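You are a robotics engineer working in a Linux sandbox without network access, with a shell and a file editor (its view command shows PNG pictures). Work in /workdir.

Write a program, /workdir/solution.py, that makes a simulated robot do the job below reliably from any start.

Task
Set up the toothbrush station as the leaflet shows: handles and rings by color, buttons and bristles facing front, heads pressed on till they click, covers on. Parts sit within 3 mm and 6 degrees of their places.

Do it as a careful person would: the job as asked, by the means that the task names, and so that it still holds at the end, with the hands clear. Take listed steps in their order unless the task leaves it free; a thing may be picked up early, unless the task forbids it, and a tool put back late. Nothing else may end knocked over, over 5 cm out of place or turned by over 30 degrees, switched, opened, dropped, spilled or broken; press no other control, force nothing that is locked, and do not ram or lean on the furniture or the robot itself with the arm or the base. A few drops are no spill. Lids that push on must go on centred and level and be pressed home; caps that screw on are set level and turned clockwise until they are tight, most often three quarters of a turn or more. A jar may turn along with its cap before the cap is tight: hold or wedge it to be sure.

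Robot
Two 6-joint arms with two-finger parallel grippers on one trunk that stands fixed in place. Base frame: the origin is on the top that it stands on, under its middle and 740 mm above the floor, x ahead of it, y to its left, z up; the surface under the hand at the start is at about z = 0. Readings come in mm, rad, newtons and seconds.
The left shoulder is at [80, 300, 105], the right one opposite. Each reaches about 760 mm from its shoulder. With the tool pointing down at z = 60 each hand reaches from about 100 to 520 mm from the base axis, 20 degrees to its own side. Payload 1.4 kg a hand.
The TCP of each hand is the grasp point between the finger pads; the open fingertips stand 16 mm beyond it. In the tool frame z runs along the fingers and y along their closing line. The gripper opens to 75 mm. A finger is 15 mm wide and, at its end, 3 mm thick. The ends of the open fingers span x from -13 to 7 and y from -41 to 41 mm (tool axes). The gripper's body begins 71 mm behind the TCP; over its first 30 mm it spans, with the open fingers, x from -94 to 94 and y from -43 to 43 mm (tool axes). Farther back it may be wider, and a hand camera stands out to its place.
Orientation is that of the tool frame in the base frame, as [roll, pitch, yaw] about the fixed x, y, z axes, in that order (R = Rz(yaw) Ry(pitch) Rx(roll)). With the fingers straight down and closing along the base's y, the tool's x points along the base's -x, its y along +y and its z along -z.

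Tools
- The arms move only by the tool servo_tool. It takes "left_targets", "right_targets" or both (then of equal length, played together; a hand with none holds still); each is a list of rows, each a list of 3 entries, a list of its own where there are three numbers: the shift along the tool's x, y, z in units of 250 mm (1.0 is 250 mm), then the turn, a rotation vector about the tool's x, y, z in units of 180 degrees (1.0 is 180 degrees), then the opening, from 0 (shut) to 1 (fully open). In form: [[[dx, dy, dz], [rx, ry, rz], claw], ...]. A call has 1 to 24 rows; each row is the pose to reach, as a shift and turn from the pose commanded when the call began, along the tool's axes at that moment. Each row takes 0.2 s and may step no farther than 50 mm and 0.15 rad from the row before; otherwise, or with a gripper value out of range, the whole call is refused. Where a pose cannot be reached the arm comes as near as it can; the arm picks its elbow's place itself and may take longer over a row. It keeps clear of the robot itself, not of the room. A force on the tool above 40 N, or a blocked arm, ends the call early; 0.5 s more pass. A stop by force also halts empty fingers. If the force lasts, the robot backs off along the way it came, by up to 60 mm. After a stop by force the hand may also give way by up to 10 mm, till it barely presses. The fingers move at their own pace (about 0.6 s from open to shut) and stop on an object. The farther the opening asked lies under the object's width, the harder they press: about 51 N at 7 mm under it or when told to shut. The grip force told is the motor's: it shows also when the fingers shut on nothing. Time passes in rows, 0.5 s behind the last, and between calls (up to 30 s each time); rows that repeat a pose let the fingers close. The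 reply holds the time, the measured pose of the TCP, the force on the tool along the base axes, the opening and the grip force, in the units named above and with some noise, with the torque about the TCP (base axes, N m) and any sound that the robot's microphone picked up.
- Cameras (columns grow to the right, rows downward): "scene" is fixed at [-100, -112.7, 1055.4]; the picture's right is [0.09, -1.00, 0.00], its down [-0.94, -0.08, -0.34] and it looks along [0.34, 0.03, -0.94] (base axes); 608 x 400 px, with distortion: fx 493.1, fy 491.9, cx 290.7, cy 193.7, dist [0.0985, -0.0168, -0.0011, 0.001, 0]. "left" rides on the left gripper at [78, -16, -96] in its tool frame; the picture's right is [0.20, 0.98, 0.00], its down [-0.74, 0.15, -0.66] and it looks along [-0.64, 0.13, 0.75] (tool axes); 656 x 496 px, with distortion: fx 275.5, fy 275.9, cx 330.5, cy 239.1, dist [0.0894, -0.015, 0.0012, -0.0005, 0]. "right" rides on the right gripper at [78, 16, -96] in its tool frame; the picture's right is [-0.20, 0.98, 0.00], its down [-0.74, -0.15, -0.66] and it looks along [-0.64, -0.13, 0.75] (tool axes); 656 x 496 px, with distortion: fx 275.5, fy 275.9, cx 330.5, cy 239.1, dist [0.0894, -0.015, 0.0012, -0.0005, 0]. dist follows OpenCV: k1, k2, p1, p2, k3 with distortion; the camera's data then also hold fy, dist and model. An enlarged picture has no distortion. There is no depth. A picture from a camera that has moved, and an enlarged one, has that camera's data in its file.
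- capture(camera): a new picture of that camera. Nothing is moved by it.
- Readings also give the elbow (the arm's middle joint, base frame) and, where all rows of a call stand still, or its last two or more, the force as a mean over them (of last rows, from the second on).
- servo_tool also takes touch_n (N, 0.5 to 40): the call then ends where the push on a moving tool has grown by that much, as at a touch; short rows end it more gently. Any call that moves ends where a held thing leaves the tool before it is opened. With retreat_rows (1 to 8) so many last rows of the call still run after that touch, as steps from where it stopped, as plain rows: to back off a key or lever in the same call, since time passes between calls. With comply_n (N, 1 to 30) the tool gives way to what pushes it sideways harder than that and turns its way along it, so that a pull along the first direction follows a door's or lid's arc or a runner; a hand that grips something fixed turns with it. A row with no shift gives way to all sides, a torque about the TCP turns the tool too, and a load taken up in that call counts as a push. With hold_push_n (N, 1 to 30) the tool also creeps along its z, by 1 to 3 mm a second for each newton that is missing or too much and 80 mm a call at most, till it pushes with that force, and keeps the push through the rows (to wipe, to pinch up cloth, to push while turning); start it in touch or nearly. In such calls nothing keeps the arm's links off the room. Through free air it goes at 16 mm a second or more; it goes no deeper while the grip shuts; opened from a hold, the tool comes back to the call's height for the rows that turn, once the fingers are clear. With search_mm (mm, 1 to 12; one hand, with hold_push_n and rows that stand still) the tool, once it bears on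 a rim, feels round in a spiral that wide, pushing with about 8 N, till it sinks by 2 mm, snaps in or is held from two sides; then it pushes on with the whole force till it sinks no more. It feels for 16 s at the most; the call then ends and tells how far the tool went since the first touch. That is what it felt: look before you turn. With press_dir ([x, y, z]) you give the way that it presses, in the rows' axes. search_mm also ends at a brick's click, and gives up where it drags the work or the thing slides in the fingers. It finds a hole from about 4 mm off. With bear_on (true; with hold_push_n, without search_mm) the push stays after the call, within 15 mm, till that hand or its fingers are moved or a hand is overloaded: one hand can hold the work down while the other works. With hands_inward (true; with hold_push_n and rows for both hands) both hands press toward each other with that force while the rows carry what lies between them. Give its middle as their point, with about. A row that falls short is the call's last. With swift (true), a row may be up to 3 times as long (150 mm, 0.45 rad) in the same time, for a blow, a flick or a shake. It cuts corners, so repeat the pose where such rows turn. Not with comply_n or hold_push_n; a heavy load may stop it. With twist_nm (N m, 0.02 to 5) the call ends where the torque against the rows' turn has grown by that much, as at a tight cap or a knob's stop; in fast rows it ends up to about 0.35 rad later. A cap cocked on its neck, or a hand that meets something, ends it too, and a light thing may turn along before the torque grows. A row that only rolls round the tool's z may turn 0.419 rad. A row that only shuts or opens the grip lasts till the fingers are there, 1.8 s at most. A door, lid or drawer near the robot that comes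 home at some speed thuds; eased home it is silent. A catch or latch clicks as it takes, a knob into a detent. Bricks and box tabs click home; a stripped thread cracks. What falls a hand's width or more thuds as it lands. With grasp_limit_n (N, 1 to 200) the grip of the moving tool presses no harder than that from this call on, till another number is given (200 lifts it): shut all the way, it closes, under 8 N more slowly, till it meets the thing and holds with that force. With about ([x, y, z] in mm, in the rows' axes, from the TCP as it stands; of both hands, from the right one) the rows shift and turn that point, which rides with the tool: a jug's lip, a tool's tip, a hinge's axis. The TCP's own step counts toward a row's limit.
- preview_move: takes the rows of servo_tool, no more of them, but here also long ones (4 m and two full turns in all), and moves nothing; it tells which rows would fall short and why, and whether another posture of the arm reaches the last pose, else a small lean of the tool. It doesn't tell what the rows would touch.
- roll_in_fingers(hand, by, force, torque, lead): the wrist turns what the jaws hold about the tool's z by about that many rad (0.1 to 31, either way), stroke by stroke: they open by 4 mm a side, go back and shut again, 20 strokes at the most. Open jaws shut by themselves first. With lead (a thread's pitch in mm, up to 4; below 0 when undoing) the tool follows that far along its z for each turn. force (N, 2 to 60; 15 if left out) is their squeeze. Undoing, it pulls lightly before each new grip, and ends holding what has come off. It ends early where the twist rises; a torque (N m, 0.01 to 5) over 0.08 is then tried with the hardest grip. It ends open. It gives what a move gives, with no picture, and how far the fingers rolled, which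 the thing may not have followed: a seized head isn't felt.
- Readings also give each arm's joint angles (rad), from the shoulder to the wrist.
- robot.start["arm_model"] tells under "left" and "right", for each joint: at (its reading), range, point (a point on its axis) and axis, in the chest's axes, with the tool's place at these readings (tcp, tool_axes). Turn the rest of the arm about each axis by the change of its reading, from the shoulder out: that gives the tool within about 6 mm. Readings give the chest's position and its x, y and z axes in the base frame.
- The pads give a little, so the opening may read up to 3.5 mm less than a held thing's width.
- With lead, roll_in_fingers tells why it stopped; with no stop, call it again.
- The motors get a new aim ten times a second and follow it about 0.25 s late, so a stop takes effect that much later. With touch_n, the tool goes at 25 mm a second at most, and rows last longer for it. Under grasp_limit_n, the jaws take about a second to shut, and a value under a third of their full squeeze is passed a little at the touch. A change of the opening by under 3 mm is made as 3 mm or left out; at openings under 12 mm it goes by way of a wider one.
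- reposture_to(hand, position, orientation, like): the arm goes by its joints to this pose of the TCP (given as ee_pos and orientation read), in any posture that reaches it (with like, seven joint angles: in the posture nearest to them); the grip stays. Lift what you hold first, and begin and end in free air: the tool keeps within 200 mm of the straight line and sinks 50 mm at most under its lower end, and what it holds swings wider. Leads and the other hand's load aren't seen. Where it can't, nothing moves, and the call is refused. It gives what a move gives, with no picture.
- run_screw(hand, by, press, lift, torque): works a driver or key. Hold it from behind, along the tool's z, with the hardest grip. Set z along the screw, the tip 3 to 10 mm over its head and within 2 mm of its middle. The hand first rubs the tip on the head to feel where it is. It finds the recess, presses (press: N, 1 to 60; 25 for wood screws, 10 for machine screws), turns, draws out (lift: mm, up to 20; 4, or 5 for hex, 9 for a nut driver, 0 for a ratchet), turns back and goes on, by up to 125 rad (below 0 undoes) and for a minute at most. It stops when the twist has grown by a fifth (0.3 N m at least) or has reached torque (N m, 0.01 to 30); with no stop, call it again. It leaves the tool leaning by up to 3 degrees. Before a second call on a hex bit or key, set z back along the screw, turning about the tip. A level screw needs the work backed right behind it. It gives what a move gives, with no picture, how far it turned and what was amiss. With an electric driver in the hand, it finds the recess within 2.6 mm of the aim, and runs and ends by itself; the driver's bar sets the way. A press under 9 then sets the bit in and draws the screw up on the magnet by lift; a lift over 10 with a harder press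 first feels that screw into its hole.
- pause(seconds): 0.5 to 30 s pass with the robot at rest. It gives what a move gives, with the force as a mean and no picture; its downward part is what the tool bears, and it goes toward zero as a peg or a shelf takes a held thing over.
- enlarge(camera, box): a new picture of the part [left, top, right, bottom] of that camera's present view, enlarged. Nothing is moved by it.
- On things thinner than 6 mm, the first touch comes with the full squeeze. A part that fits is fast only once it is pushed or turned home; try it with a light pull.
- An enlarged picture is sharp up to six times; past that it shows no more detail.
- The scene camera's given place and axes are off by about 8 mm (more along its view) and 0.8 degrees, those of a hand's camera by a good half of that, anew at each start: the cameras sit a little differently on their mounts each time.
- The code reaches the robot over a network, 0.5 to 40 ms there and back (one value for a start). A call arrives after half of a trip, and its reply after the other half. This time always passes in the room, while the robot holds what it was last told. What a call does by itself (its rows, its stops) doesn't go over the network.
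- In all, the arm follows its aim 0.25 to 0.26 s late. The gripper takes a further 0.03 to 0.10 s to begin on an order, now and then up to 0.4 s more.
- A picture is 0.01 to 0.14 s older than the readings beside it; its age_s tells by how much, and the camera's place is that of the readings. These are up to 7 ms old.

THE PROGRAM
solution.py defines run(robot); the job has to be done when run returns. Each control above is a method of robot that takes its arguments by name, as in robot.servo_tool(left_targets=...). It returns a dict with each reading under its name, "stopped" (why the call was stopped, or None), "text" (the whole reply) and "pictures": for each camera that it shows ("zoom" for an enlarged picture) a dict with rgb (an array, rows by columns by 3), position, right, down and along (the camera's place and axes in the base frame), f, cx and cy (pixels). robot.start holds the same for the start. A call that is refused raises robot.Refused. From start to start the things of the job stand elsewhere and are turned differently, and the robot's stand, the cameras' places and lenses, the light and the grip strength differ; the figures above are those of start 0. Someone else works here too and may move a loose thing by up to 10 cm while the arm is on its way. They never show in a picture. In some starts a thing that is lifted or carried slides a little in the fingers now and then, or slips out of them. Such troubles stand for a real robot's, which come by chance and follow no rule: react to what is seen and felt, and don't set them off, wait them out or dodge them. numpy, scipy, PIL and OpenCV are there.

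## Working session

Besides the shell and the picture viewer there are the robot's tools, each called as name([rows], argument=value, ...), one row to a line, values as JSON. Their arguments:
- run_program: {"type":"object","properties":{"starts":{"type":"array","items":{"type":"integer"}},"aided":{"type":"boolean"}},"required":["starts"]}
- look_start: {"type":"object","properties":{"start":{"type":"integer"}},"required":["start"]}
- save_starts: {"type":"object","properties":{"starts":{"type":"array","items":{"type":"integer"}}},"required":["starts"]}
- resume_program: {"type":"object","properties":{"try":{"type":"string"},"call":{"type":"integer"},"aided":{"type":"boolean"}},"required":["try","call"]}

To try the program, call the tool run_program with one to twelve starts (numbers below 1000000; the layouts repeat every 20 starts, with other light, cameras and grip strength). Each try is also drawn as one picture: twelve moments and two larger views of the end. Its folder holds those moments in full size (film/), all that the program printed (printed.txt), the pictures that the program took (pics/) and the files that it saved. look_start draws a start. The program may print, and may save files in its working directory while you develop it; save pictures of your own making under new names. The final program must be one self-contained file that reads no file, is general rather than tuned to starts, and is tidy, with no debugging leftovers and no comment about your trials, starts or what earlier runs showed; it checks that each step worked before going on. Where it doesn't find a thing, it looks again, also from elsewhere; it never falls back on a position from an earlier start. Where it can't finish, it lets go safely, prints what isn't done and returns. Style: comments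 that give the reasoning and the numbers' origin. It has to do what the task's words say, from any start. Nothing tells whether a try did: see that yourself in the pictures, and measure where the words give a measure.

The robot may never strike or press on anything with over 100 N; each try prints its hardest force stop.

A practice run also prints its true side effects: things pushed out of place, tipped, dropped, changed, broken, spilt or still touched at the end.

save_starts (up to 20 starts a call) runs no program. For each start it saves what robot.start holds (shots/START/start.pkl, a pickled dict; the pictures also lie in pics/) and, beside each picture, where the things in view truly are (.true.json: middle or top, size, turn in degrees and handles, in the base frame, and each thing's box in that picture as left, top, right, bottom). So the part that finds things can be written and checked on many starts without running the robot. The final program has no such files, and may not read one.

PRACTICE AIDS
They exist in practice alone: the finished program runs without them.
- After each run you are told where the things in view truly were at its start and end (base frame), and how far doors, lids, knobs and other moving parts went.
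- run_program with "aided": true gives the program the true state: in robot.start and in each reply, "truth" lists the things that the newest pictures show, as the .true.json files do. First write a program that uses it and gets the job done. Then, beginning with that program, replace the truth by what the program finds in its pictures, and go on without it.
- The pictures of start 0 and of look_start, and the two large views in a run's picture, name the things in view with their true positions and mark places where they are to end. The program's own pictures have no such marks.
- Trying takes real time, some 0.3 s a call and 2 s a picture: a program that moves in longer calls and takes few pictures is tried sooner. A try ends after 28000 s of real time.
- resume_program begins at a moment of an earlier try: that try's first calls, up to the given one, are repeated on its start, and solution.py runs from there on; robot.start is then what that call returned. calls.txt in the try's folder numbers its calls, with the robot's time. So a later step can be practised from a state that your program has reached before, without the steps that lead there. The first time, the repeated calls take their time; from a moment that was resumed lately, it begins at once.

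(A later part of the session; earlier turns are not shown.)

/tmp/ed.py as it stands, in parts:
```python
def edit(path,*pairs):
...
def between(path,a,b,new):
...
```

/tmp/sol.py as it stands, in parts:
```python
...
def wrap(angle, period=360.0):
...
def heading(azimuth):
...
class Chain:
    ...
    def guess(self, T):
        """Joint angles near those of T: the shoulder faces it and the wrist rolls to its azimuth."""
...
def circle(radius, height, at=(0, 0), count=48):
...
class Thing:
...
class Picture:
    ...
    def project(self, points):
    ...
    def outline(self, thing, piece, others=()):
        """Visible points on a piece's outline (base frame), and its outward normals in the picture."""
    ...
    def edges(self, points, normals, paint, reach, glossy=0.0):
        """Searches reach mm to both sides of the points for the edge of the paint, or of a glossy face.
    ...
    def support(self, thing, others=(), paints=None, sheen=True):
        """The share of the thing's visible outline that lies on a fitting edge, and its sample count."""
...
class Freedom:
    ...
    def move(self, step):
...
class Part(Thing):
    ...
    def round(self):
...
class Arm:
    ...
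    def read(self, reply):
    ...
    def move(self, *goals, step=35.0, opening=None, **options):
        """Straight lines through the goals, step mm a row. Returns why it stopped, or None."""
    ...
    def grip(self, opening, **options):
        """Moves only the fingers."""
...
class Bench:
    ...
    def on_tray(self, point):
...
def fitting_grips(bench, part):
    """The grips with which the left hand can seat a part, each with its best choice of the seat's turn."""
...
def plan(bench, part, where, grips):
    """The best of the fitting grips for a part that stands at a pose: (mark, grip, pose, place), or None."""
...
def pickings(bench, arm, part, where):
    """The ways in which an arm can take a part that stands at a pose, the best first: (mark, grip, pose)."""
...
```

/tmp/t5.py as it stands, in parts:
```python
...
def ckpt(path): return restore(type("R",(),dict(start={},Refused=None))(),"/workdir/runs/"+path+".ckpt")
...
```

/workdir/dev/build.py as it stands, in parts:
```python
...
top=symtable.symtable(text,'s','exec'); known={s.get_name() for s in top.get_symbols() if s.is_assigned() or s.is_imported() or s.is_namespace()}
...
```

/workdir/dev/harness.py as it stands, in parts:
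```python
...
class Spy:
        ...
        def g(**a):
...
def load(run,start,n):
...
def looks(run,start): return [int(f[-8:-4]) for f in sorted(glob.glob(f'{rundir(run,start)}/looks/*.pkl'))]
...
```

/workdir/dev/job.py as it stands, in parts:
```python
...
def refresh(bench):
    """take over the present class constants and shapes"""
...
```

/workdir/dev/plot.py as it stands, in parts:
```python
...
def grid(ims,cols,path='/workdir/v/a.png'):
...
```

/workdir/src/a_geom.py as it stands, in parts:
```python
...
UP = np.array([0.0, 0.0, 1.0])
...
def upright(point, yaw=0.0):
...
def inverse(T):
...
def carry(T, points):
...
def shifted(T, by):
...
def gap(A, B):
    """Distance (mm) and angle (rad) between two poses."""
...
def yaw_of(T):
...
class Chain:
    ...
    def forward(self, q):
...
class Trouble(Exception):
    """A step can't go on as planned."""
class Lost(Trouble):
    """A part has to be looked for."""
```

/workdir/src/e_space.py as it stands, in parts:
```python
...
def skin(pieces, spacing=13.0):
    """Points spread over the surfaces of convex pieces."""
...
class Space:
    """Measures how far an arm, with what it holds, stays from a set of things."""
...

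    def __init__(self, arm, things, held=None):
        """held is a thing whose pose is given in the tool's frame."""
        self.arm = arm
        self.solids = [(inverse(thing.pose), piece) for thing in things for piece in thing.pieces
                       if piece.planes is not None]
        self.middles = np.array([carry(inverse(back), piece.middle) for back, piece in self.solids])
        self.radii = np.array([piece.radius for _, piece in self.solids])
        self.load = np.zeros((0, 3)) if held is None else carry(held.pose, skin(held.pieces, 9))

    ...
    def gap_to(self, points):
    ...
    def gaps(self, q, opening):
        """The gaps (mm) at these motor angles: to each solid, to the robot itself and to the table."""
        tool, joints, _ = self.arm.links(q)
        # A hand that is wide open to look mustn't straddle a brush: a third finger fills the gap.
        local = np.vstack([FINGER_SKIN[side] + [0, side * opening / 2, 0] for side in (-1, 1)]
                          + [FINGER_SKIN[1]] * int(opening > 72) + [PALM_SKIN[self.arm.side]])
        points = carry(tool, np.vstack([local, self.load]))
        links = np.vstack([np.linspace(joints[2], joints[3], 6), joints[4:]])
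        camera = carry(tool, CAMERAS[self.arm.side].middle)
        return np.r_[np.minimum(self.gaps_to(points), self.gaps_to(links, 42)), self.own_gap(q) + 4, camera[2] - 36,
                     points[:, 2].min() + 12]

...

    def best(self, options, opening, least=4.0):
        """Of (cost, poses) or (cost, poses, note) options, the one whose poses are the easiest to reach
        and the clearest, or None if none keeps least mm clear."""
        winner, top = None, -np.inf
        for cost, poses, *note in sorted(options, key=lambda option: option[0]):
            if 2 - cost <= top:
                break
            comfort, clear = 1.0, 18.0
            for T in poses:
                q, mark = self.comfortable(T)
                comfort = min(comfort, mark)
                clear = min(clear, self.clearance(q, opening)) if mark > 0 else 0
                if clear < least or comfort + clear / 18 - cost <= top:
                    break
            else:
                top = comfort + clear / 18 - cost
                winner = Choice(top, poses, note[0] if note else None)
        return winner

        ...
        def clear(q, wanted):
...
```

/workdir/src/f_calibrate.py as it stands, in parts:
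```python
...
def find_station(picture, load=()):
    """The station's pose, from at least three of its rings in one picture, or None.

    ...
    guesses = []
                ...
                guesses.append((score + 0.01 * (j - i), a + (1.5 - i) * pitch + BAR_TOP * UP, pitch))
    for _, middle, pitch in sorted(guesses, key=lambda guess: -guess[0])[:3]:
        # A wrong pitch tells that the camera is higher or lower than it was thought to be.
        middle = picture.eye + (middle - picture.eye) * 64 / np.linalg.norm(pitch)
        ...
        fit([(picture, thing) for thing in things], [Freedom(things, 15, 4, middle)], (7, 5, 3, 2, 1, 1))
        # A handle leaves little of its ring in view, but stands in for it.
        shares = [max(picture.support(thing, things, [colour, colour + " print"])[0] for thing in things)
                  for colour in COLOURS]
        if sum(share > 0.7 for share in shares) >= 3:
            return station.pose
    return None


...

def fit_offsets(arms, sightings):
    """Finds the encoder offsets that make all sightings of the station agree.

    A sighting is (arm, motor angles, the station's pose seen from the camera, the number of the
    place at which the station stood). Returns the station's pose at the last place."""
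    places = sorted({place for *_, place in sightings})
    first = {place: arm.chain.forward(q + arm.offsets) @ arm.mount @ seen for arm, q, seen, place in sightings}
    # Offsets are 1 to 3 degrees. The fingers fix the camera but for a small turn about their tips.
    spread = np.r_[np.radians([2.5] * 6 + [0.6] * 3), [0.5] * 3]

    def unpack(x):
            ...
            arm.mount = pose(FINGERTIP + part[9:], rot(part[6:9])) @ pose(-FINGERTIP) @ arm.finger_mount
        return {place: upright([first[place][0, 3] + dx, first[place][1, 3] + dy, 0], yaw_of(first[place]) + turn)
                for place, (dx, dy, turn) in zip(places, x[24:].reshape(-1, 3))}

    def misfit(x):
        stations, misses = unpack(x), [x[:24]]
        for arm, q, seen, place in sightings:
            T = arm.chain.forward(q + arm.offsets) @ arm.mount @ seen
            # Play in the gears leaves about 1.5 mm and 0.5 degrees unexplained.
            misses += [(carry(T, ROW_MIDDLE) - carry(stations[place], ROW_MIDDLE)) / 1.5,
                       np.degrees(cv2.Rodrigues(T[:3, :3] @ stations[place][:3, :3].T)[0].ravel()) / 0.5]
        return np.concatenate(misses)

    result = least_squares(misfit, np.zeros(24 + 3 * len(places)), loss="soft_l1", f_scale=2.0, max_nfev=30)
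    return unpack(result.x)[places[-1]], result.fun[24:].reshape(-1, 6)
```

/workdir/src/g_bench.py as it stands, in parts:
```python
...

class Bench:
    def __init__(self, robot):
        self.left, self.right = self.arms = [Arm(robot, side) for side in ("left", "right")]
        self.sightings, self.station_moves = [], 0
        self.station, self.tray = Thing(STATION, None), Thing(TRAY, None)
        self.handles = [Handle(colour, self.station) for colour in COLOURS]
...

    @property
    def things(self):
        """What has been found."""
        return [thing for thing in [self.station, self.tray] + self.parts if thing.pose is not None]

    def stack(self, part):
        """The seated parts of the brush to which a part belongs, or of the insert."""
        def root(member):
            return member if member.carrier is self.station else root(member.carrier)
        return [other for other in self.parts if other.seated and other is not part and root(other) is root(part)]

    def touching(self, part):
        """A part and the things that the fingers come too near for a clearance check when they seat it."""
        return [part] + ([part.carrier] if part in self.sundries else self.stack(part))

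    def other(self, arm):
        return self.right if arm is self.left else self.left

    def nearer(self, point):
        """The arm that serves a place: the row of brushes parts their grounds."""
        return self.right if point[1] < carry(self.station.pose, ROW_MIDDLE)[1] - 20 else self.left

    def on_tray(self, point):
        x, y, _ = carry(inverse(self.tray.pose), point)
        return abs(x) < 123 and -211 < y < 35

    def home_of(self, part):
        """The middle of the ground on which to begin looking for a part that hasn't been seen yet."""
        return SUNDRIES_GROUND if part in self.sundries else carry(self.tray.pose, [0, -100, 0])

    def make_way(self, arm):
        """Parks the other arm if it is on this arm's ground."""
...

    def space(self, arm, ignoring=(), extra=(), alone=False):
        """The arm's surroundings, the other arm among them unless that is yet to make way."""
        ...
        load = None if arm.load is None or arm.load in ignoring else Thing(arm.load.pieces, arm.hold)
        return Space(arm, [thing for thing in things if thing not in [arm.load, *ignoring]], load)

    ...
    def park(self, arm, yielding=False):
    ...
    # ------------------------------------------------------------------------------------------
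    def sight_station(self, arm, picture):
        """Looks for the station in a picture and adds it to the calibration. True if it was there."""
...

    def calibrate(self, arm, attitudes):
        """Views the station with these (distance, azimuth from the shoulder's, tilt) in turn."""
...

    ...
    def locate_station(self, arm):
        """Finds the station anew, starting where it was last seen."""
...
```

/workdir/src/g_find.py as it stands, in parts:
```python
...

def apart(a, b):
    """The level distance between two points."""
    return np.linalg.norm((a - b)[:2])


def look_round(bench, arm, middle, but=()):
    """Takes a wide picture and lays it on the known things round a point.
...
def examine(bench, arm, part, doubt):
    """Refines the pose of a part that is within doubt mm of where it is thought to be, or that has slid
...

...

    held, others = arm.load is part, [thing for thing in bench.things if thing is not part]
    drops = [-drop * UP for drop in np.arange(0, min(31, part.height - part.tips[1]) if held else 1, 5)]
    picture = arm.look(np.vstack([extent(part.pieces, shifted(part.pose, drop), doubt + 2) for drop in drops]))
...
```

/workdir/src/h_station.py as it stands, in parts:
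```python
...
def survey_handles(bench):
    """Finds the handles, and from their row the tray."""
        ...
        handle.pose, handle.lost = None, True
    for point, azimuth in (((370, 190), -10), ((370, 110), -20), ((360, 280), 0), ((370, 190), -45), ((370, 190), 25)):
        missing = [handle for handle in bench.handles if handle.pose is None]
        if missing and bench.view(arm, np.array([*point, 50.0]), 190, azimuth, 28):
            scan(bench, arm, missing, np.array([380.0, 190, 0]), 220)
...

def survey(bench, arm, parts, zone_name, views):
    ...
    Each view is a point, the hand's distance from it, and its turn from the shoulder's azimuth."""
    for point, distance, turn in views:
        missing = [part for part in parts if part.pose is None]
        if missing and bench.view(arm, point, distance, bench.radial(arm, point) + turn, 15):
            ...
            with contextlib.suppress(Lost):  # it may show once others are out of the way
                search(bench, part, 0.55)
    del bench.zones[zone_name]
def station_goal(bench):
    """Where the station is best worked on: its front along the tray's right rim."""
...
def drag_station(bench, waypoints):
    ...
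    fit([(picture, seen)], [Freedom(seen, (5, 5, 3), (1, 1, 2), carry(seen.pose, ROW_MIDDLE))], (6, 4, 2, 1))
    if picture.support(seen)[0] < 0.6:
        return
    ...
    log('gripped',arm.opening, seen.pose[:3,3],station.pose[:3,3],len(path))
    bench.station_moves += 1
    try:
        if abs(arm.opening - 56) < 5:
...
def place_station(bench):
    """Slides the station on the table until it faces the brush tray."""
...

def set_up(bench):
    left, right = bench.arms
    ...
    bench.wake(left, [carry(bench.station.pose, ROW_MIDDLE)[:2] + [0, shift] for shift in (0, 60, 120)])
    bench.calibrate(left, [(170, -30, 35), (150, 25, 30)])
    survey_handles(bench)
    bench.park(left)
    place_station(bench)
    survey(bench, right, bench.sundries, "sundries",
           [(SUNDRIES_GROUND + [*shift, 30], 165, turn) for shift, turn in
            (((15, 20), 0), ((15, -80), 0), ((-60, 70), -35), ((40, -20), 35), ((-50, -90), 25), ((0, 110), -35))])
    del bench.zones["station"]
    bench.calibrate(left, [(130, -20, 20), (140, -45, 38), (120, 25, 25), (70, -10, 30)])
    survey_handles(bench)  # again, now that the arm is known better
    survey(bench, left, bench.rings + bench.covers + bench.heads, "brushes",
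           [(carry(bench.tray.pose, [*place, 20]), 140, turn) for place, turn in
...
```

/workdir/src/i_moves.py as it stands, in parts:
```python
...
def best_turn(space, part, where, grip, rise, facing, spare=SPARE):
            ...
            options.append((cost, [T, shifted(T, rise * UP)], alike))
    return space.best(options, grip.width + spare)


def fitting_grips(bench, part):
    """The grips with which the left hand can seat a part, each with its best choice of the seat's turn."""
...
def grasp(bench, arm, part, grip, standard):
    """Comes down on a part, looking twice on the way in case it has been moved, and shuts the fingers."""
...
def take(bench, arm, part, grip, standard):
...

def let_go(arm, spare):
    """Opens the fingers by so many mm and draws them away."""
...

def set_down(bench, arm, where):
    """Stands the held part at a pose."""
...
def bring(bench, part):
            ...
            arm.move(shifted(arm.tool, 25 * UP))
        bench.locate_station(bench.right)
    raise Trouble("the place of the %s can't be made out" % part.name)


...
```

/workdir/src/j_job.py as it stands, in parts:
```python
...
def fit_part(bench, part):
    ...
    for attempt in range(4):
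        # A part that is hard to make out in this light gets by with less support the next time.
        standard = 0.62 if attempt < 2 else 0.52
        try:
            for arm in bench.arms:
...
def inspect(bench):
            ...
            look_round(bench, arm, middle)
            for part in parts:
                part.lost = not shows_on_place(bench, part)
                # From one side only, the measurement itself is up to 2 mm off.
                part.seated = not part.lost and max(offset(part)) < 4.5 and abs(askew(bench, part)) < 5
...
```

```bash
cd /workdir; cat > /tmp/e1.py <<'E'
exec(open('/workdir/dev/ed.py').read())
# --- calibration: the arms are tied by a sighting before and after
between('src/g_bench.py','    def sight_station(self','    def calibrate(self','''    @property
    def tied(self):
        """Whether both arms have seen the station at one place. Only that tells how their shoulders are turned."""
        return bool(set.intersection(*({seen.place for seen in self.sightings if seen.arm is arm} for arm in self.arms)))

    def sight_station(self, arm, picture):
        """Looks for the station in a picture and adds it to the calibration. True if it was there."""
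        where = find_station(picture, [Thing(part.pieces, inverse(self.station.pose) @ part.pose)
                                       for part in self.handles + self.sundries if part.seated])
        if where is None:
            return False
        # Before it is calibrated an arm may misplace the station by 25 mm, later by a third of that.
        tolerance = 10 if sum(seen.arm is arm for seen in self.sightings) >= 4 else 25
        ends, since_drag = [SOCKETS["blue"], SOCKETS["orange"]], self.sightings[self.last_drag:]
        new = Sighting(arm, inverse(picture.pose) @ where, len(self.sightings))
        # Found where this arm saw it last, it has stood still in between, whatever the other arm made of it.
        for seen in [seen for seen in since_drag if seen.arm is arm][-1:] + since_drag[-1:] * self.tied:
            if max(map(apart, carry(where, ends), carry(seen.pose, ends))) < tolerance:
                for later in since_drag[since_drag.index(seen):] + [new]:
                    later.place = seen.place
                break
        self.sightings.append(new)
        where = fit_offsets(self.arms, self.sightings)
        for part in self.parts:
            if part.seated:
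                part.pose = where @ inverse(self.station.pose) @ part.pose
        self.station.pose = where
        log('  sight',arm.side,[seen.place for seen in self.sightings],where[:3,3],np.degrees(arm.offsets))
        return True

''')
edit('src/g_bench.py','''        self.sightings, self.station_moves = [], 0
''','''        self.sightings, self.last_drag = [], 0  # the number of sightings before the station was last dragged
''',
'''class Bench:
    def __init__''','''class Bench:
    standard = 0.62  # the support with which a part counts as recognised
    leeway = 4.0  # mm that a grip is planned to keep clear of other things

    def __init__''')
edit('src/f_calibrate.py','''def fit_offsets(arms, sightings):
    """Finds the encoder offsets that make all sightings of the station agree.

    A sighting is (arm, motor angles, the station's pose seen from the camera, the number of the
    place at which the station stood). Returns the station's pose at the last place."""
    places = sorted({place for *_, place in sightings})
    first = {place: arm.chain.forward(q + arm.offsets) @ arm.mount @ seen for arm, q, seen, place in sightings}
''','''class Sighting:
    """The station's pose in the frame of an arm's camera, and a number for the place at which it stood."""

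    def __init__(self, arm, local, place):
        self.arm, self.q, self.local, self.place = arm, arm.q, local, place

    @property
    def pose(self):
        return self.arm.chain.forward(self.q + self.arm.offsets) @ self.arm.mount @ self.local


def fit_offsets(arms, sightings):
    """Finds the encoder offsets that make all sightings of the station agree. Returns its latest pose."""
    rough = {seen.place: seen.pose for seen in sightings}
''','''        return {place: upright([first[place][0, 3] + dx, first[place][1, 3] + dy, 0], yaw_of(first[place]) + turn)
                for place, (dx, dy, turn) in zip(places, x[24:].reshape(-1, 3))}
''','''        return {place: upright([T[0, 3] + dx, T[1, 3] + dy, 0], yaw_of(T) + turn)
                for (place, T), (dx, dy, turn) in zip(rough.items(), x[24:].reshape(-1, 3))}
''','''        for arm, q, seen, place in sightings:
            T = arm.chain.forward(q + arm.offsets) @ arm.mount @ seen
''','''        for seen in sightings:
            T, station = seen.pose, stations[seen.place]
''','carry(stations[place], ROW_MIDDLE)','carry(station, ROW_MIDDLE)','stations[place][:3, :3].T','station[:3, :3].T',
'''3 * len(places)), loss''','''3 * len(rough)), loss''',
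'''    return unpack(result.x)[places[-1]], result.fun[24:].reshape(-1, 6)''','''    return unpack(result.x)[sightings[-1].place]''')
edit('src/g_find.py','''def apart(a, b):
    """The level distance between two points."""
    return np.linalg.norm((a - b)[:2])


''','')
edit('src/h_station.py','    bench.station_moves += 1\n','    bench.last_drag = len(bench.sightings)\n',
'''    bench.calibrate(left, [(170, -30, 35), (150, 25, 30)])
''','''    bench.calibrate(left, [(170, -30, 35), (150, 25, 30)])
    for arm in (right, left, right):
        if not bench.tied:
            bench.park(bench.other(arm))
            bench.locate_station(arm)
    bench.park(right)
''','''def set_up(bench):''','''def fetch_station_back(bench):
    """Slides the station back if it has been moved while it is still empty. Loaded, it is worked on where it is."""
    if not any(part.seated for part in bench.parts) and gap(bench.station.pose, station_goal(bench))[0] > 30:
        bench.park(bench.left)
        place_station(bench)
        bench.park(bench.right)


def set_up(bench):''','''    survey_handles(bench)  # again, now that the arm is known better
''','''    fetch_station_back(bench)
    survey_handles(bench)  # again, now that the arm is known better
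''')
edit('src/i_moves.py','''        bench.locate_station(bench.right)
    raise Trouble("the place''','''        bench.locate_station(bench.right)
        fetch_station_back(bench)
    raise Trouble("the place''')
edit('src/e_space.py','''        links = np.vstack([np.linspace(joints[2], joints[3], 6), joints[4:]])''',
'''        links = np.vstack([np.linspace(joints[1], joints[2], 7)[2:-1], np.linspace(joints[2], joints[3], 6), joints[4:]])''')
E
python3 /tmp/e1.py; sed -n 1,94p src/a_geom.py; cat dev/ed.py; grep -n "standard" src/*.py | cut -c1-150
```

```text
import collections
import contextlib
import copy
import itertools

import cv2
import numpy as np
from scipy.optimize import least_squares
from scipy.sparse.csgraph import dijkstra
from scipy.spatial import ConvexHull
from scipy.spatial.transform import Rotation

# ----------------------------------------------------------------------------------------------
# Geometry. Poses are 4 x 4 matrices, lengths are mm, and angles with a name of their own
# (azimuth, tilt, yaw) are degrees.
# ----------------------------------------------------------------------------------------------
UP = np.array([0.0, 0.0, 1.0])


def rot(vector):
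    """The rotation matrix of a rotation vector."""
    return cv2.Rodrigues(np.asarray(vector, float))[0]


def rotvec(matrix):
    return Rotation.from_matrix(matrix).as_rotvec()


def pose(point=(0, 0, 0), matrix=np.eye(3)):
    T = np.eye(4)
    T[:3, :3], T[:3, 3] = matrix, point
    return T


def upright(point, yaw=0.0):
    return pose(point, rot(UP * np.radians(yaw)))


def inverse(T):
    return np.linalg.inv(T)


def carry(T, points):
    return np.asarray(points, float) @ T[:3, :3].T + T[:3, 3]


def shifted(T, by):
    return pose(T[:3, 3] + by, T[:3, :3])


def blend(A, B, share):
    turn = rotvec(A[:3, :3].T @ B[:3, :3])
    return pose(A[:3, 3] + share * (B[:3, 3] - A[:3, 3]), A[:3, :3] @ rot(share * turn))


def gap(A, B):
    """Distance (mm) and angle (rad) between two poses."""
    return np.linalg.norm(B[:3, 3] - A[:3, 3]), np.linalg.norm(rotvec(A[:3, :3].T @ B[:3, :3]))


def yaw_of(T):
    return np.degrees(np.arctan2(T[1, 0], T[0, 0]))


def lean_of(T):
    return np.degrees(np.arccos(np.clip(T[2, 2], -1, 1)))


def wrap(angle, period=360.0):
    return (angle + period / 2) % period - period / 2


def unit(v):
    return v / (np.linalg.norm(v, axis=-1, keepdims=True) + 1e-12)


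def heading(azimuth):
    return np.array([np.cos(np.radians(azimuth)), np.sin(np.radians(azimuth)), 0.0])


def first(entry):
    return entry[0]


def hand_pose(point, azimuth, tilt):
    """Fingers tilted from straight down toward azimuth, closing line level, camera behind."""
    return pose(point, rot(UP * np.radians(azimuth)) @ rot([0, -np.radians(tilt), 0]) @ np.diag([-1.0, 1, -1]))


def attitude_of(T):
    """The azimuth and tilt of a hand_pose."""
    azimuth = np.degrees(np.arctan2(-T[0, 1], T[1, 1]))
    return azimuth, np.degrees(np.arctan2(T[:3, 2] @ heading(azimuth), -T[2, 2]))

def edit(path,*pairs):
    s=open('/workdir/'+path).read()
    for a,b in zip(pairs[::2],pairs[1::2]):
        assert s.count(a)==1,(path,s.count(a),a[:70])
        s=s.replace(a,b)
    open('/workdir/'+path,'w').write(s)
def between(path,a,b,new):
    s=open('/workdir/'+path).read(); i=s.index(a); j=s.index(b,i) if b else len(s)
    open('/workdir/'+path,'w').write(s[:i]+new+s[j:])
src/b_vision.py:263:    """Lets things or pictures move together in a fit, about a pivot, with these standard
src/b_vision.py:293:    Each round searches a shorter reach (mm). Returns each freedom's remaining standard deviations."""
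src/g_bench.py:11:    standard = 0.62  # the support with which a part counts as recognised
src/g_find.py:99:def scan(bench, arm, wanted, around, reach, standard=0.62, picture=None):
src/g_find.py:120:            if share > standard and vacant(where[:3, 3]):
src/g_find.py:127:def search(bench, part, standard):
src/g_find.py:137:            if not scan(bench, arm, [part], last, 170, standard):
src/i_moves.py:44:def grasp(bench, arm, part, grip, standard):
src/i_moves.py:52:    if examine(bench, arm, part, 7) < standard - 0.1:
src/i_moves.py:63:    if arm.move(over(14), step=4) or examine(bench, arm, part, 3) < standard:
src/i_moves.py:81:def take(bench, arm, part, grip, standard):
src/i_moves.py:82:    grasp(bench, arm, part, grip, standard)
src/i_moves.py:143:def restage(bench, arm, part, onward, behind, standard):
src/i_moves.py:166:        take(bench, arm, part, grip, standard)
src/i_moves.py:171:def fetch(bench, part, standard):
src/i_moves.py:197:        if hop == 3 or not any(restage(bench, arm, part, *way, standard) for arm, *way in hops):
src/i_moves.py:203:    take(bench, bench.left, part, grip, standard)
src/i_moves.py:462:def regrip(bench, part, standard):
src/i_moves.py:471:    grasp(bench, bench.left, part, grip, standard)
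src/j_job.py:26:        standard = 0.62 if attempt < 2 else 0.52
src/j_job.py:33:                search(bench, part, standard)
src/j_job.py:34:            (regrip if engaged(part) else fetch)(bench, part, standard)
```

```bash
cd /workdir; cat > /tmp/e2.py <<'E'
exec(open('/workdir/dev/ed.py').read())
edit('src/a_geom.py','''def yaw_of(T):''','''def apart(a, b):
    """The level distance between two points."""
    return np.linalg.norm((a - b)[:2])


def yaw_of(T):''')
edit('src/g_bench.py','''    standard = 0.62  # the support with which a part counts as recognised
    leeway = 4.0  # mm that a grip is planned to keep clear of other things
''','''    lenient = False  # set after failures: a part may be hard to make out in this light, or hemmed in
''','''    def stack(self, part):''','''    @property
    def standard(self):
        """The support with which a part counts as recognised."""
        return 0.52 if self.lenient else 0.62

    def stack(self, part):''',
'''        return Space(arm, [thing for thing in things if thing not in [arm.load, *ignoring]], load)''',
'''        things = [thing for thing in things if thing not in [arm.load, *ignoring]]
        return Space(arm, things, load, 1.2 if self.lenient else 4.0)''')
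edit('src/e_space.py','''    def __init__(self, arm, things, held=None):
        """held is a thing whose pose is given in the tool's frame."""
        self.arm = arm
''','''    def __init__(self, arm, things, held, leeway):
        """held is a thing whose pose is given in the tool's frame, or None. Grips keep leeway mm clear."""
        self.arm, self.leeway = arm, leeway
''','def best(self, options, opening, least=4.0):','def best(self, options, opening, least):')
edit('src/g_find.py','reach, standard=0.62, picture=None):','reach, picture=None):','share > standard and','share > bench.standard and',
'def search(bench, part, standard):','def search(bench, part):','last, 170, standard):','last, 170):')
s=open('src/i_moves.py').read()
s=s.replace(', standard)',')').replace('< standard','< bench.standard').replace('space.best(options, grip.width + spare)','space.best(options, grip.width + spare, space.leeway)')
open('src/i_moves.py','w').write(s)
between('src/i_moves.py','def take(bench','def let_go(','')
edit('src/i_moves.py','def set_down(bench','''def take(bench, arm, part, grip):
    """Grasps a part and lifts it 42 mm. If it slides in the fingers, the hand goes on by as much."""
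    grasp(bench, arm, part, grip)
    ground = part.pose[2, 3]
    for _ in range(3):
        arm.move(shifted(arm.tool, (ground + 42 - part.pose[2, 3]) * UP), step=9)
        examine(bench, arm, part, 3)
        if part.pose[2, 3] > ground + 35:
            return
        # Still in its collar or on its peg, it is held by too little of its top.
        if part.pose[2, 3] < ground + 12:
            arm.move(shifted(arm.tool, (ground - part.pose[2, 3]) * UP), step=6)
            let_go(arm, 14)
            raise Lost("the %s slid through the fingers" % part.name)


def set_down(bench''')
edit('src/g_find.py','min(31, part.height','min(46, part.height')
edit('src/j_job.py','''        # A part that is hard to make out in this light gets by with less support the next time.
        standard = 0.62 if attempt < 2 else 0.52
''','''        bench.lenient = attempt >= 2
''','search(bench, part, standard)','search(bench, part)','(bench, part, standard)','(bench, part)')
edit('src/h_station.py','''    for point, azimuth in (((370, 190), -10), ((370, 110), -20), ((360, 280), 0), ((370, 190), -45), ((370, 190), 25)):
        missing = [handle for handle in bench.handles if handle.pose is None]
''','''    views = ((370, 190), -10), ((370, 110), -20), ((360, 280), 0), ((370, 190), -45), ((370, 190), 25)
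    for bench.lenient, (point, azimuth) in itertools.product((False, True), views):
        missing = [handle for handle in bench.handles if handle.pose is None]
''','''    for point, distance, turn in views:
        missing''','''    bench.lenient = False
    for point, distance, turn in views:
        missing''','''    for part in parts:
        if part.pose is None:
''','''    bench.lenient = True
    for part in parts:
        if part.pose is None:
''','search(bench, part, 0.55)','search(bench, part)','picture.support(seen)[0] < 0.6','picture.support(seen)[0] < 0.5')
edit('src/h_station.py','''    for bench.lenient, (point, azimuth) in itertools.product((False, True), views):
        missing = [handle for handle in bench.handles if handle.pose is None]
''','''    for lenient, (point, azimuth) in itertools.product((False, True), views):
        bench.lenient, missing = lenient, [handle for handle in bench.handles if handle.pose is None]
''')
E
python3 /tmp/e2.py; python3 dev/build.py /tmp/s.py; cat dev/dry.py
```

```text
2445 lines; too long: []
unused globals []
# geometry-only dry run from a setup checkpoint: dry.py ckpt[:seed] ...   (seed>0 shuffles loose parts like "someone else")
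exec(open('/workdir/dev/env.py').read())
import re
LOG=[]
def log(*a): LOG.append(' '.join(map(str,a)))
def checkpoint(*a): pass
def report(*a): pass
def _send(self,*a,**k): return None
def _set(self,q):
    self.q=self.motors=np.array(q); self.posted=False
    if self.load is not None: self.load.pose=self.tool@self.hold
def _follow(self,path,**k):
    if self.load is None: self.opening=self.claw*75
    fine=len(path)>0 and sys._getframe(1).f_code.co_name=='move'
    ign=[] if not fine or CUR[0] is None else B.touching(CUR[0])
    sp=B.space(self,ign); line=[self.q]+list(path); g=[sp.clearance(a+(b-a)*t,self.opening) for a,b in zip(line,line[1:]) for t in (.5,1)]
    if min(g)<(-1 if fine else 3): NOTE.append(f"{self.side[0]} {sys._getframe(2).f_code.co_name}<{sys._getframe(3).f_code.co_name} gap {min(g):.0f}")
    _set(self,path[-1])
def _nudge(self,goal,point=None,learn=True): _set(self,self.joints_for(goal,self.q)[0])
def _grip(self,opening,**k):
    self.claw=opening/75
    if opening: self.load=None; self.opening=min(75,opening)
    else: self.opening=sys._getframe(1).f_locals['grip'].width-1
Arm.follow=_follow; Arm.nudge=_nudge; Arm.grip=_grip; Arm.relax=lambda s:None
Arm.press=lambda s,goal,f,p:(_nudge(s,hand_for(s,0)),setattr(s,'snapped',s.load.snaps))
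def examine(*a): return 0.9
def look_round(*a): return None
def check_neighbours(*a): pass
def measure(b,part,*a):
    if b.left.load is not part: part.pose=part.place
    return .9,.9
def watch(bench,part,working):
    if not post(bench,part,working):
        NOTE.append('no post')
        if os.environ.get('V'):
            import pickle as P
            class Pk(P.Pickler):
                def persistent_id(s,o): return ('cls',o.__name__) if isinstance(o,type) and globals().get(o.__name__) is o else None
            spy=bench.left.robot
            for a in bench.arms: a.robot=None
            Pk(open(f'/workdir/runs/nopost_{name[-1]}.ckpt','wb')).dump((0,bench))
            for a in bench.arms: a.robot=spy
    return True
def search(bench,part,standard): part.lost=False; NOTE.append('search')
_travel=Bench.travel
def blockers(sp,q,op):
    g=sp.gaps(q,op); i=g.argmin(); return round(g[i],1),(sp.middles[i].round() if i<len(sp.solids) else ['own','camera','table'][i-len(sp.solids)])
def travel(self,arm,goal,opening=None,yielding=False):
    try: _travel(self,arm,goal,opening,yielding)
    except Trouble:
        sp=self.space(arm); q,m=sp.comfortable(goal)
        if os.environ.get('V'): print('  NOWAY',arm.side,sys._getframe(1).f_code.co_name,arm.load and arm.load.name,'from',arm.tool[:3,3],np.round(attitude_of(arm.tool)),arm.q,blockers(sp,arm.q,arm.opening),'to',goal[:3,3],np.round(attitude_of(goal)),q,m,blockers(sp,q,arm.opening),'other',self.other(arm).tool[:3,3])
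        raise
Bench.travel=travel
_grasp=grasp
def grasp(bench,arm,part,grip,standard):
    try: _grasp(bench,arm,part,grip,standard)
    except Trouble as e:
        if os.environ.get('V') and 'side' in str(e):
            sp=bench.space(arm,[part])
            for h in (0,20):
                q,m=sp.comfortable(shifted(part.pose@grip.pose,h*UP)); print('  SIDE',part.pose[:3,3],attitude_of(part.pose@grip.pose),m,blockers(sp,q,grip.width+10),bench.other(arm).tool[:3,3])
        raise
def relayout(B,s,rng):
    import json
    T={}
    for f in glob.glob(f'/workdir/shots/{s}/**/*.true.json',recursive=True):
        d=json.load(open(f)); d=d if isinstance(d,list) else d.get('things',d)
        for t in d: T.setdefault(t['name'],t)
    x,y={2:(403,95),5:(403,240),6:(403,240),11:(353,190),17:(353,190),13:(353,290)}.get(s,(403,190))
    new=upright(np.array([x,y,0])+rng.normal(size=3)*[4,4,0],-90); D=new@inverse(B.tray.pose); B.tray.pose=new; B.zones['bins'].pose=new
    for p in B.parts[:16]:
        if p.pose is not None: p.pose=D@p.pose
    off=rng.normal(size=3)*[4,4,0]
    for p,n in zip(B.sundries,('drip insert','rinsing tumbler','travel toothpaste','floss pot')):
        t=T.get(n,{'centre':[270,-282],'yaw':-83}); p.pose=upright(np.array([*t['centre'][:2],4])+off,t['yaw'])
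    for a in B.arms: a.q=a.joints_for(PARKS[a.side])[0]
FROM=int(os.environ.get('FROM',0))
for arg in sys.argv[1:]:
    name,seed=(arg+':0').split(':')[:2]; B=ckpt(name+'/setup'); refresh(B); rng=np.random.default_rng(int(seed)); CUR=[None]; t0=time.time(); out=[]
    if os.environ.get('LAY'): pass
    if arg.count(':')==2: relayout(B,int(arg.split(':')[2]),rng)
    B.station.pose=station_goal(B)@upright(rng.normal(size=3)*[4,4,0]*(int(seed)>0),rng.normal()*1.5*(int(seed)>0))
    for a in B.arms: a.correction=np.eye(4); a.motors=a.q
    for part in B.parts:
        if part.pose is None: out.append('unfound '+part.name); part.seated=True; part.pose=part.place
    for part in B.parts[:FROM]: part.pose=part.place; part.seated=True
    if int(seed)>0 and int(seed)<100:
        for part in rng.choice(B.rings+B.covers+B.sundries,3,replace=False):
            for _ in range(200*(not part.seated)):
                T=upright(part.pose[:3,3]+heading(rng.uniform(0,360))*rng.uniform(40,100),yaw_of(part.pose)+rng.uniform(-40,40))
                if part not in B.sundries: T[2,3]=TRAY_FLOOR*B.on_tray(T[:3,3])
                if T[0,3]>150 and B.space(B.left,[part],alone=True).gap_to(carry(T,skin(part.pieces,6)))>6: part.pose=T; os.environ.get('V') and print('  moved',part.name,carry(inverse(B.tray.pose),T[:3,3]).round(),T[:3,3].round()); break
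    for parts in B.steps[:int(os.environ.get("TO",9))]:
      for _ in range(2):
        for part in parts:
            if part.seated: continue
            NOTE=[]; LOG.clear(); CUR[0]=part; why=_fit_part(B,part)
            NOTE+=[l.split()[1][0]+'-hop' for l in LOG if 'restage' in l]+[l[10:-4] for l in LOG if 'TROUBLE' in l]+['mark '+l.split()[1] for l in LOG if l.startswith('  plan') and float(l.split()[1])<1.5]
            if part in B.sundries and NOTE==['r-hop'] and part is not B.sundries[0]: NOTE=[]
            if os.environ.get('W'): NOTE+=[re.sub(r'np.float64|\s+|\.\d+',' ',l[9:]) for l in LOG if 'restage' in l]
            if NOTE: out.append(part.name.replace(' of the','').replace(' brush','')+': '+', '.join(k+('x%d'%len(list(g))).replace('x1','') for k,g in itertools.groupby(NOTE)))
    print('==',arg,sum(p.seated for p in B.parts),f'{time.time()-t0:.0f}s |',' ; '.join(out)[:700],flush=True)
```

```bash
cd /workdir; cat > /tmp/t6.py <<'E'
# distribution of find_station shares for right and wrong candidates; finger supports
exec(open('/workdir/dev/env.py').read())
src=open('/workdir/src/f_calibrate.py').read()
REC=[]
src=src.replace("        if sum(share > 0.7 for share in shares) >= 3:\n            return station.pose","        REC.append((sorted(shares),station.pose))")
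exec(src)
good=[];bad=[]
for d in sorted(glob.glob('/workdir/runs/03[23]_*')):
    run,start=int(d.split('/')[-1][:3]),d.split('start')[1]
    ns=[n for n in looks(run,start) if n<70]; g=[]
    for n in ns:
        p=load(run,start,n)
        if p.lens is None: continue
        REC.clear(); find_station(p)
        tr=[t for t in p.truth or [] if 'station' in t['name']]
        ok=[]
        for sh,T in REC:
            right=tr and np.linalg.norm(T[:2,3]-tr[0]['centre'][:2])<35 and abs(wrap(yaw_of(T)-tr[0]['yaw']))<8
            (ok if right else bad).append((round(sh[1],2),round(np.mean(sh[1:]),2),run,start,n))
        if ok: g.append(max(ok)[0])
    print(run,start,np.round(g,2),flush=True)
print(sorted(bad)[::-1][:15])
E
timeout 570 python3 /tmp/t6.py
```

```text
32 0 [0.68 0.86 0.94 0.94 0.81 0.98 0.92 0.93 0.93 0.   0.7  0.76 0.85 0.96 0.93 0.98]
32 11 [0.9  0.83 0.95 0.81 0.88 0.76 0.8  0.79 1.   0.86 1.   0.79 0.63 0.84]
32 14 [0.95 0.98 0.97 0.98 0.95 0.91 0.9  0.91 0.   0.75 0.96 0.95 0.94]
32 15 [0.81 0.73 0.95 0.84 0.94 0.91 0.98 0.93 0.99 0.76 0.87 0.96 0.95 0.96 0.   0.  ]
32 16 [0.86 0.96 0.97 0.92 0.91 0.84 0.83 0.8  0.98 0.99 0.99 0.96 1.   0.95 0.93]
32 17 [0.94 0.88 0.97 0.91 0.93 0.85 0.86 0.84 0.77 0.97 0.97 0.93 0.88]
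32 18 [0.89 0.94 0.98 0.9  0.88 0.91 0.81 0.77 0.   0.77 0.95 0.76 0.93 0.86]
32 19 [0.79 0.77 0.97 0.81 0.85 0.91 0.98 0.91 0.73 0.86 0.89 0.96 0.95 0.98]
32 2 [0.58 0.65 0.6  0.6  0.83 0.77 0.83 0.73 0.82 0.81 0.82 0.85 0.6  0.73 0.6  0.73 0.6  0.74 0.62]
32 5 [0.82 0.88 0.88 0.77 0.95 0.95 0.95 0.87 0.85 0.74 0.73 0.91 0.64 0.78]
32 6 [0.94 0.92 0.98 0.96 0.96 0.81 0.81 0.86 0.   0.89 0.97 0.77 0.88 0.83 0.94]
32 9 [0.98 0.91 0.98 0.96 0.98 0.93 0.98 0.97 0.86 0.94 0.92 0.95 0.93]
33 11 [0.9  0.86 0.94 0.87 0.91 0.78 0.85 0.78 1.   0.78 0.64 0.77 0.82 0.92 0.76]
33 2 [0.6  0.61 0.65 0.62 0.79 0.79 0.83 0.71 0.8  0.86 0.88 0.82 0.59 0.62 0.69 0.84 0.9 ]
33 21 [0.71 0.62 0.83 0.7  0.66 0.7  0.83 0.75 0.   0.85 0.75 0.85 0.61 0.71 0.59]
33 23 [0.88 0.99 0.93 0.69 0.8  0.93 0.98 0.96 0.28 0.85 0.91 0.98 0.95 0.98]
33 24 [0.82 0.83 0.96 0.72 0.87 0.92 0.9  0.81 0.   0.66 0.82 0.78 0.77 0.88]
33 27 [0.62 0.58 0.77 0.6  0.78 0.74 0.8  0.81 0.71 0.6  0.7  0.73 0.66 0.75]
33 28 [0.92 0.92 0.96 0.96 0.92 0.93 0.96 0.96 0.   0.88 0.95 0.9  0.96 0.94 0.99]
33 29 [0.92 0.87 0.97 0.93 0.95 0.76 0.79 0.84 0.74 0.92 0.77 0.84 0.76 0.88]
33 30 [0.9  0.94 0.88 0.94 0.94 0.91 0.92 0.93 0.76 0.9  0.87 0.94 0.93 0.98 0.94 0.98]
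33 32 [0.83 0.87 0.94 0.77 0.86 0.89 0.85 0.69 0.67 0.83 0.7  0.8 ]
33 37 [0.96 0.93 0.98 0.95 0.93 0.93 0.94 0.96 0.85 0.95 0.9  0.98 0.92 1.  ]
[(0.98, np.float64(0.99), 32, '9', 65), (0.98, np.float64(0.99), 32, '9', 65), (0.98, np.float64(0.99), 32, '9', 65), (0.94, np.float64(0.96), 32, '5', 15), (0.94, np.float64(0.95), 32, '5', 15), (0.93, np.float64(0.94), 32, '5', 15), (0.47, np.float64(0.56), 33, '32', 9), (0.47, np.float64(0.49), 33, '23', 65), (0.46, np.float64(0.47), 33, '11', 9), (0.43, np.float64(0.49), 32, '19', 21), (0.4, np.float64(0.46), 32, '11', 9), (0.39, np.float64(0.54), 32, '19', 68), (0.38, np.float64(0.51), 33, '24', 9), (0.38, np.float64(0.45), 32, '11', 21), (0.37, np.float64(0.51), 33, '23', 23)]
```

```bash
cd /workdir; cat > /tmp/e3.py <<'E'
exec(open('/workdir/dev/ed.py').read())
edit('src/f_calibrate.py','''    for _, middle, pitch in sorted(guesses, key=lambda guess: -guess[0])[:3]:
''','''    best = 0.52, None  # wrong fits stay under 0.5
    for _, middle, pitch in sorted(guesses, key=first, reverse=True)[:3]:
''','''        if sum(share > 0.7 for share in shares) >= 3:
            return station.pose
    return None
''','''        best = max(best, (sorted(shares)[1], station.pose), key=first)
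        if best[0] > 0.7:
            break
    return best[1]
''')
E
python3 /tmp/e3.py; cat > /tmp/t7.py <<'E'
exec(open('/workdir/dev/env.py').read())
from plot import *
ims=[]
for s,n in ((2,5),(21,76),(27,5),(28,5)):
    p=load(33,s,n); T=find_station(p); th=Thing(STATION,T)
    u=p.project(carry(T,list(SOCKETS.values()))); c=u[1:3].mean(0).astype(int)
    im=(np.clip(p.levels[0][...,::-1],0,1)*255).astype(np.uint8); K=6
    x0,y0=max(0,c[0]-65),max(0,c[1]-40)
    crop=cv2.resize(im[y0:y0+80,x0:x0+130],None,fx=K,fy=K,interpolation=cv2.INTER_CUBIC)
    for pc in th.pieces:
        if not pc.paint: continue
        X,N=p.outline(th,pc,[th])
        if len(X):
            f,w=p.edges(X,N,pc.paint,1.0)
            for a,v,k in zip(p.project(X),f,w):
                good=k>0.5 and np.linalg.norm(a-v)<1+0.3*p.focal[0]/np.linalg.norm(X[0]-p.eye)
                cv2.circle(crop,tuple(((a-[x0,y0]+.5)*K).astype(int)),3,(0,255,0) if good else (0,255,255) if k>0.5 else (0,0,255),-1)
    ims.append(cv2.resize(crop,(780,480)))
grid(ims,2)
E
python3 /tmp/t7.py
```

```text
(no output)
```

View /workdir/v/a.png

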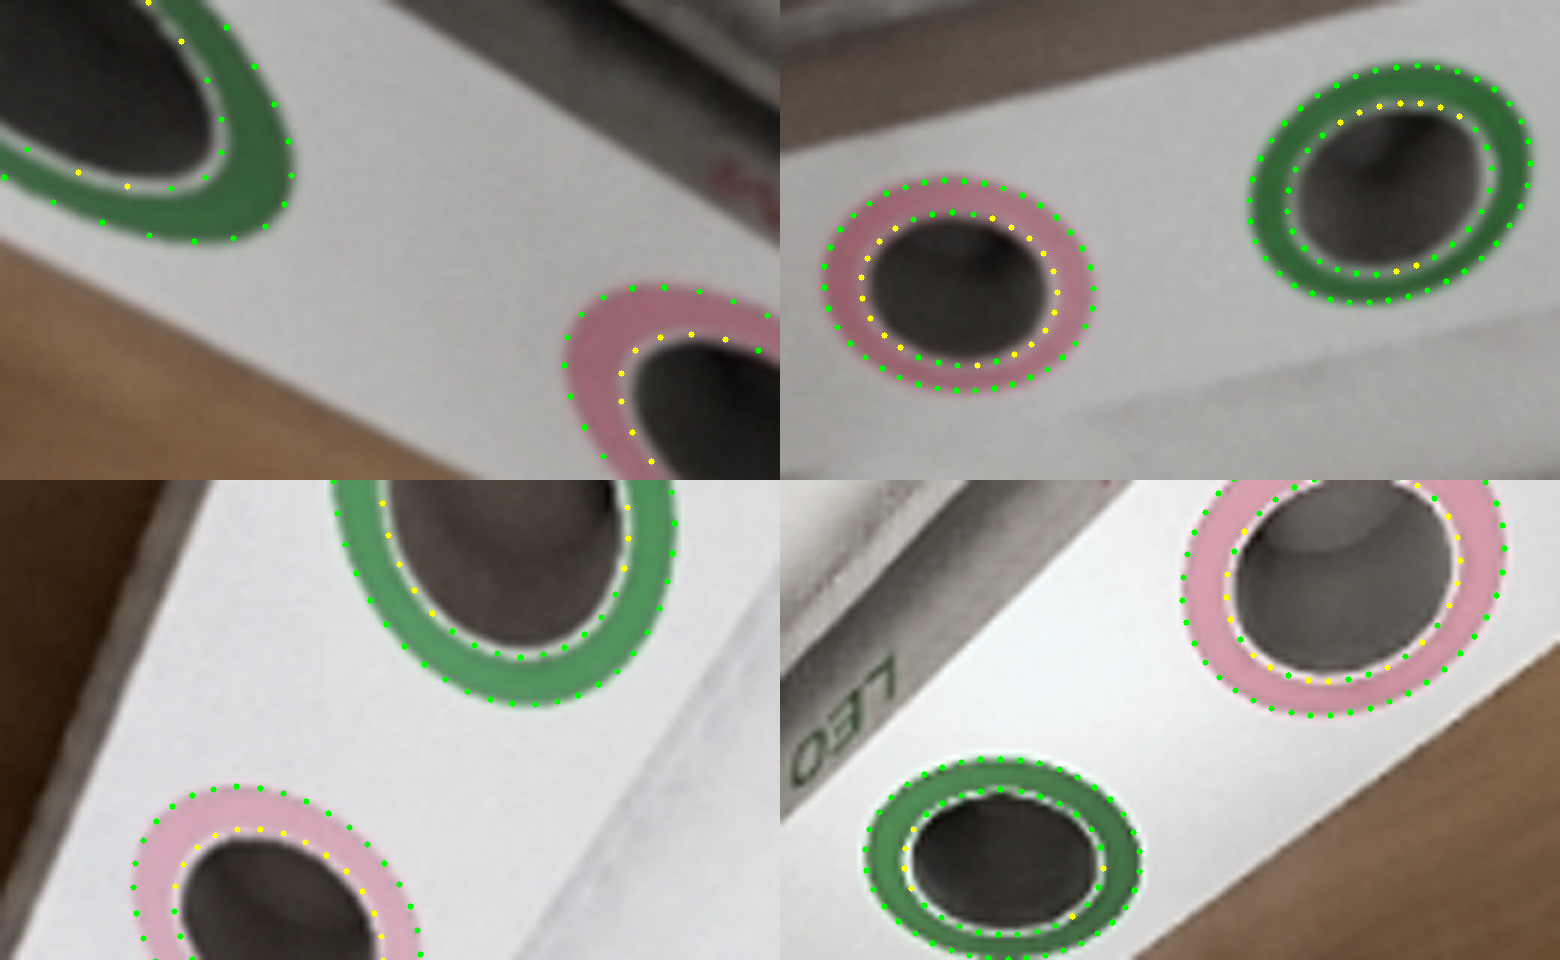

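```bash
cd /workdir; cat > /tmp/e3.py <<'E'
exec(open('/workdir/dev/ed.py').read())
edit('src/f_calibrate.py','''    best = 0.52, None  # wrong fits stay under 0.5
''','','''        # A handle leaves little of its ring in view, but stands in for it.
''','''        # The rings' inner edges blur into the sockets. A handle leaves little of its ring in view, but stands in for it.
        station.pieces = [piece for piece in STATION if not piece.hole]
''','''        best = max(best, (sorted(shares)[1], station.pose), key=first)
        if best[0] > 0.7:
            break
    return best[1]
''','''        if sum(share > 0.7 for share in shares) >= 3:
            return station.pose
    return None
''')
E
python3 /tmp/e3.py; sed -i 's/for n in looks(run,start) if n<70/for n in looks(run,start) if n<70/' /tmp/t6.py; (timeout 900 python3 /tmp/t6.py > /tmp/t6.out 2>&1 &); 
sed -i 's/def search(bench,part,standard)/def search(bench,part)/; s/def grasp(bench,arm,part,grip,standard)/def grasp(bench,arm,part,grip)/; s/_grasp(bench,arm,part,grip,standard)/_grasp(bench,arm,part,grip)/' dev/dry.py
cat > dev/feas.py <<'E'
# feas.py ckpt kind count : where can a loose part be taken from (left arm, plan or one hop)?
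exec(open('/workdir/dev/env.py').read())
def log(*a): pass
B=ckpt(sys.argv[1]); refresh(B); kind=sys.argv[2]; rng=np.random.default_rng(int(sys.argv[4]) if len(sys.argv)>4 else 0)
for a in B.arms: a.correction=np.eye(4)
parts=getattr(B,kind); part=parts[0]
for p in B.parts[:B.parts.index(part)]: p.pose=p.place; p.seated=True
grips=fitting_grips(B,part); out=collections.Counter()
while sum(out.values())<int(sys.argv[3]):
    part=parts[rng.integers(4)]; home=part.pose
    T=upright(home[:3,3]+heading(rng.uniform(0,360))*rng.uniform(10,100),yaw_of(home)+rng.uniform(-60,60)); T[2,3]=TRAY_FLOOR*B.on_tray(T[:3,3])
    g=B.space(B.left,[part],alone=True).gap_to(carry(T,skin(part.pieces,4)))
    if g<3 or not B.on_tray(T[:3,3]): continue
    part.pose=T; res='none'
    for B.lenient in (False,True):
        if plan(B,part,T,grips): res='plan'
        elif pickings(B,B.left,part,T): res='hop'
        else: continue
        res+='L'*B.lenient; break
    B.lenient=False
    if res=='none': print(carry(inverse(B.tray.pose),T[:3,3])[:2].round(),round(yaw_of(T)),'gap',round(g),flush=True)
    out[res]+=1; part.pose=home
print(out)
E
timeout 280 python3 dev/feas.py 033_start24/setup rings 120
```

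```text
Counter({'plan': 109, 'planL': 5, 'hop': 5, 'hopL': 1})
```

```bash
cd /workdir; timeout 250 python3 dev/feas.py 033_start24/setup covers 150; timeout 150 python3 dev/feas.py 033_start37/setup covers 100;  timeout 150 python3 dev/feas.py 033_start37/setup rings 100; cat /tmp/t6.out
```

```text
[ -57. -192.] -65 gap 3
Counter({'plan': 97, 'hop': 50, 'hopL': 2, 'none': 1})
[ -75. -189.] -52 gap 4
[ -62. -178.] -109 gap 11
[ -97. -179.] -58 gap 11
[ -99. -188.] -82 gap 9
[ -54. -185.] -83 gap 5
Counter({'plan': 62, 'hop': 29, 'none': 5, 'hopL': 4})
[ -84. -194.] -85 gap 3
Counter({'plan': 87, 'hop': 9, 'planL': 2, 'hopL': 1, 'none': 1})
32 0 [1. 1. 1. 1. 1. 1. 1. 1. 1. 0. 1. 1. 1. 1. 1. 1.]
32 11 [1. 1. 1. 1. 1. 1. 1. 1. 1. 1. 1. 1. 1. 1.]
32 14 [1. 1. 1. 1. 1. 1. 1. 1. 0. 1. 1. 1. 1.]
32 15 [1. 1. 1. 1. 1. 1. 1. 1. 1. 1. 1. 1. 1. 1. 0. 0.]
32 16 [1. 1. 1. 1. 1. 1. 1. 1. 1. 1. 1. 1. 1. 1. 1.]
32 17 [1. 1. 1. 1. 1. 1. 1. 1. 1. 1. 1. 1. 1.]
32 18 [1. 1. 1. 1. 1. 1. 1. 1. 0. 1. 1. 1. 1. 1.]
32 19 [1. 1. 1. 1. 1. 1. 1. 1. 1. 1. 1. 1. 1. 1.]
32 2 [1.   1.   1.   1.   1.   1.   1.   1.   1.   1.   1.   1.   1.   1.   0.88 1.   0.9  1.   0.83]
32 5 [1. 1. 1. 1. 1. 1. 1. 1. 1. 1. 1. 1. 1. 1.]
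32 6 [1. 1. 1. 1. 1. 1. 1. 1. 0. 1. 1. 1. 1. 1. 1.]
32 9 [1. 1. 1. 1. 1. 1. 1. 1. 1. 1. 1. 1. 1.]
33 11 [1. 1. 1. 1. 1. 1. 1. 1. 1. 1. 1. 1. 1. 1. 1.]
33 2 [1.   1.   1.   1.   1.   1.   1.   1.   1.   1.   1.   1.   1.   1.   0.97 1.   1.  ]
33 21 [1. 1. 1. 1. 1. 1. 1. 1. 0. 1. 1. 1. 1. 1. 1.]
```

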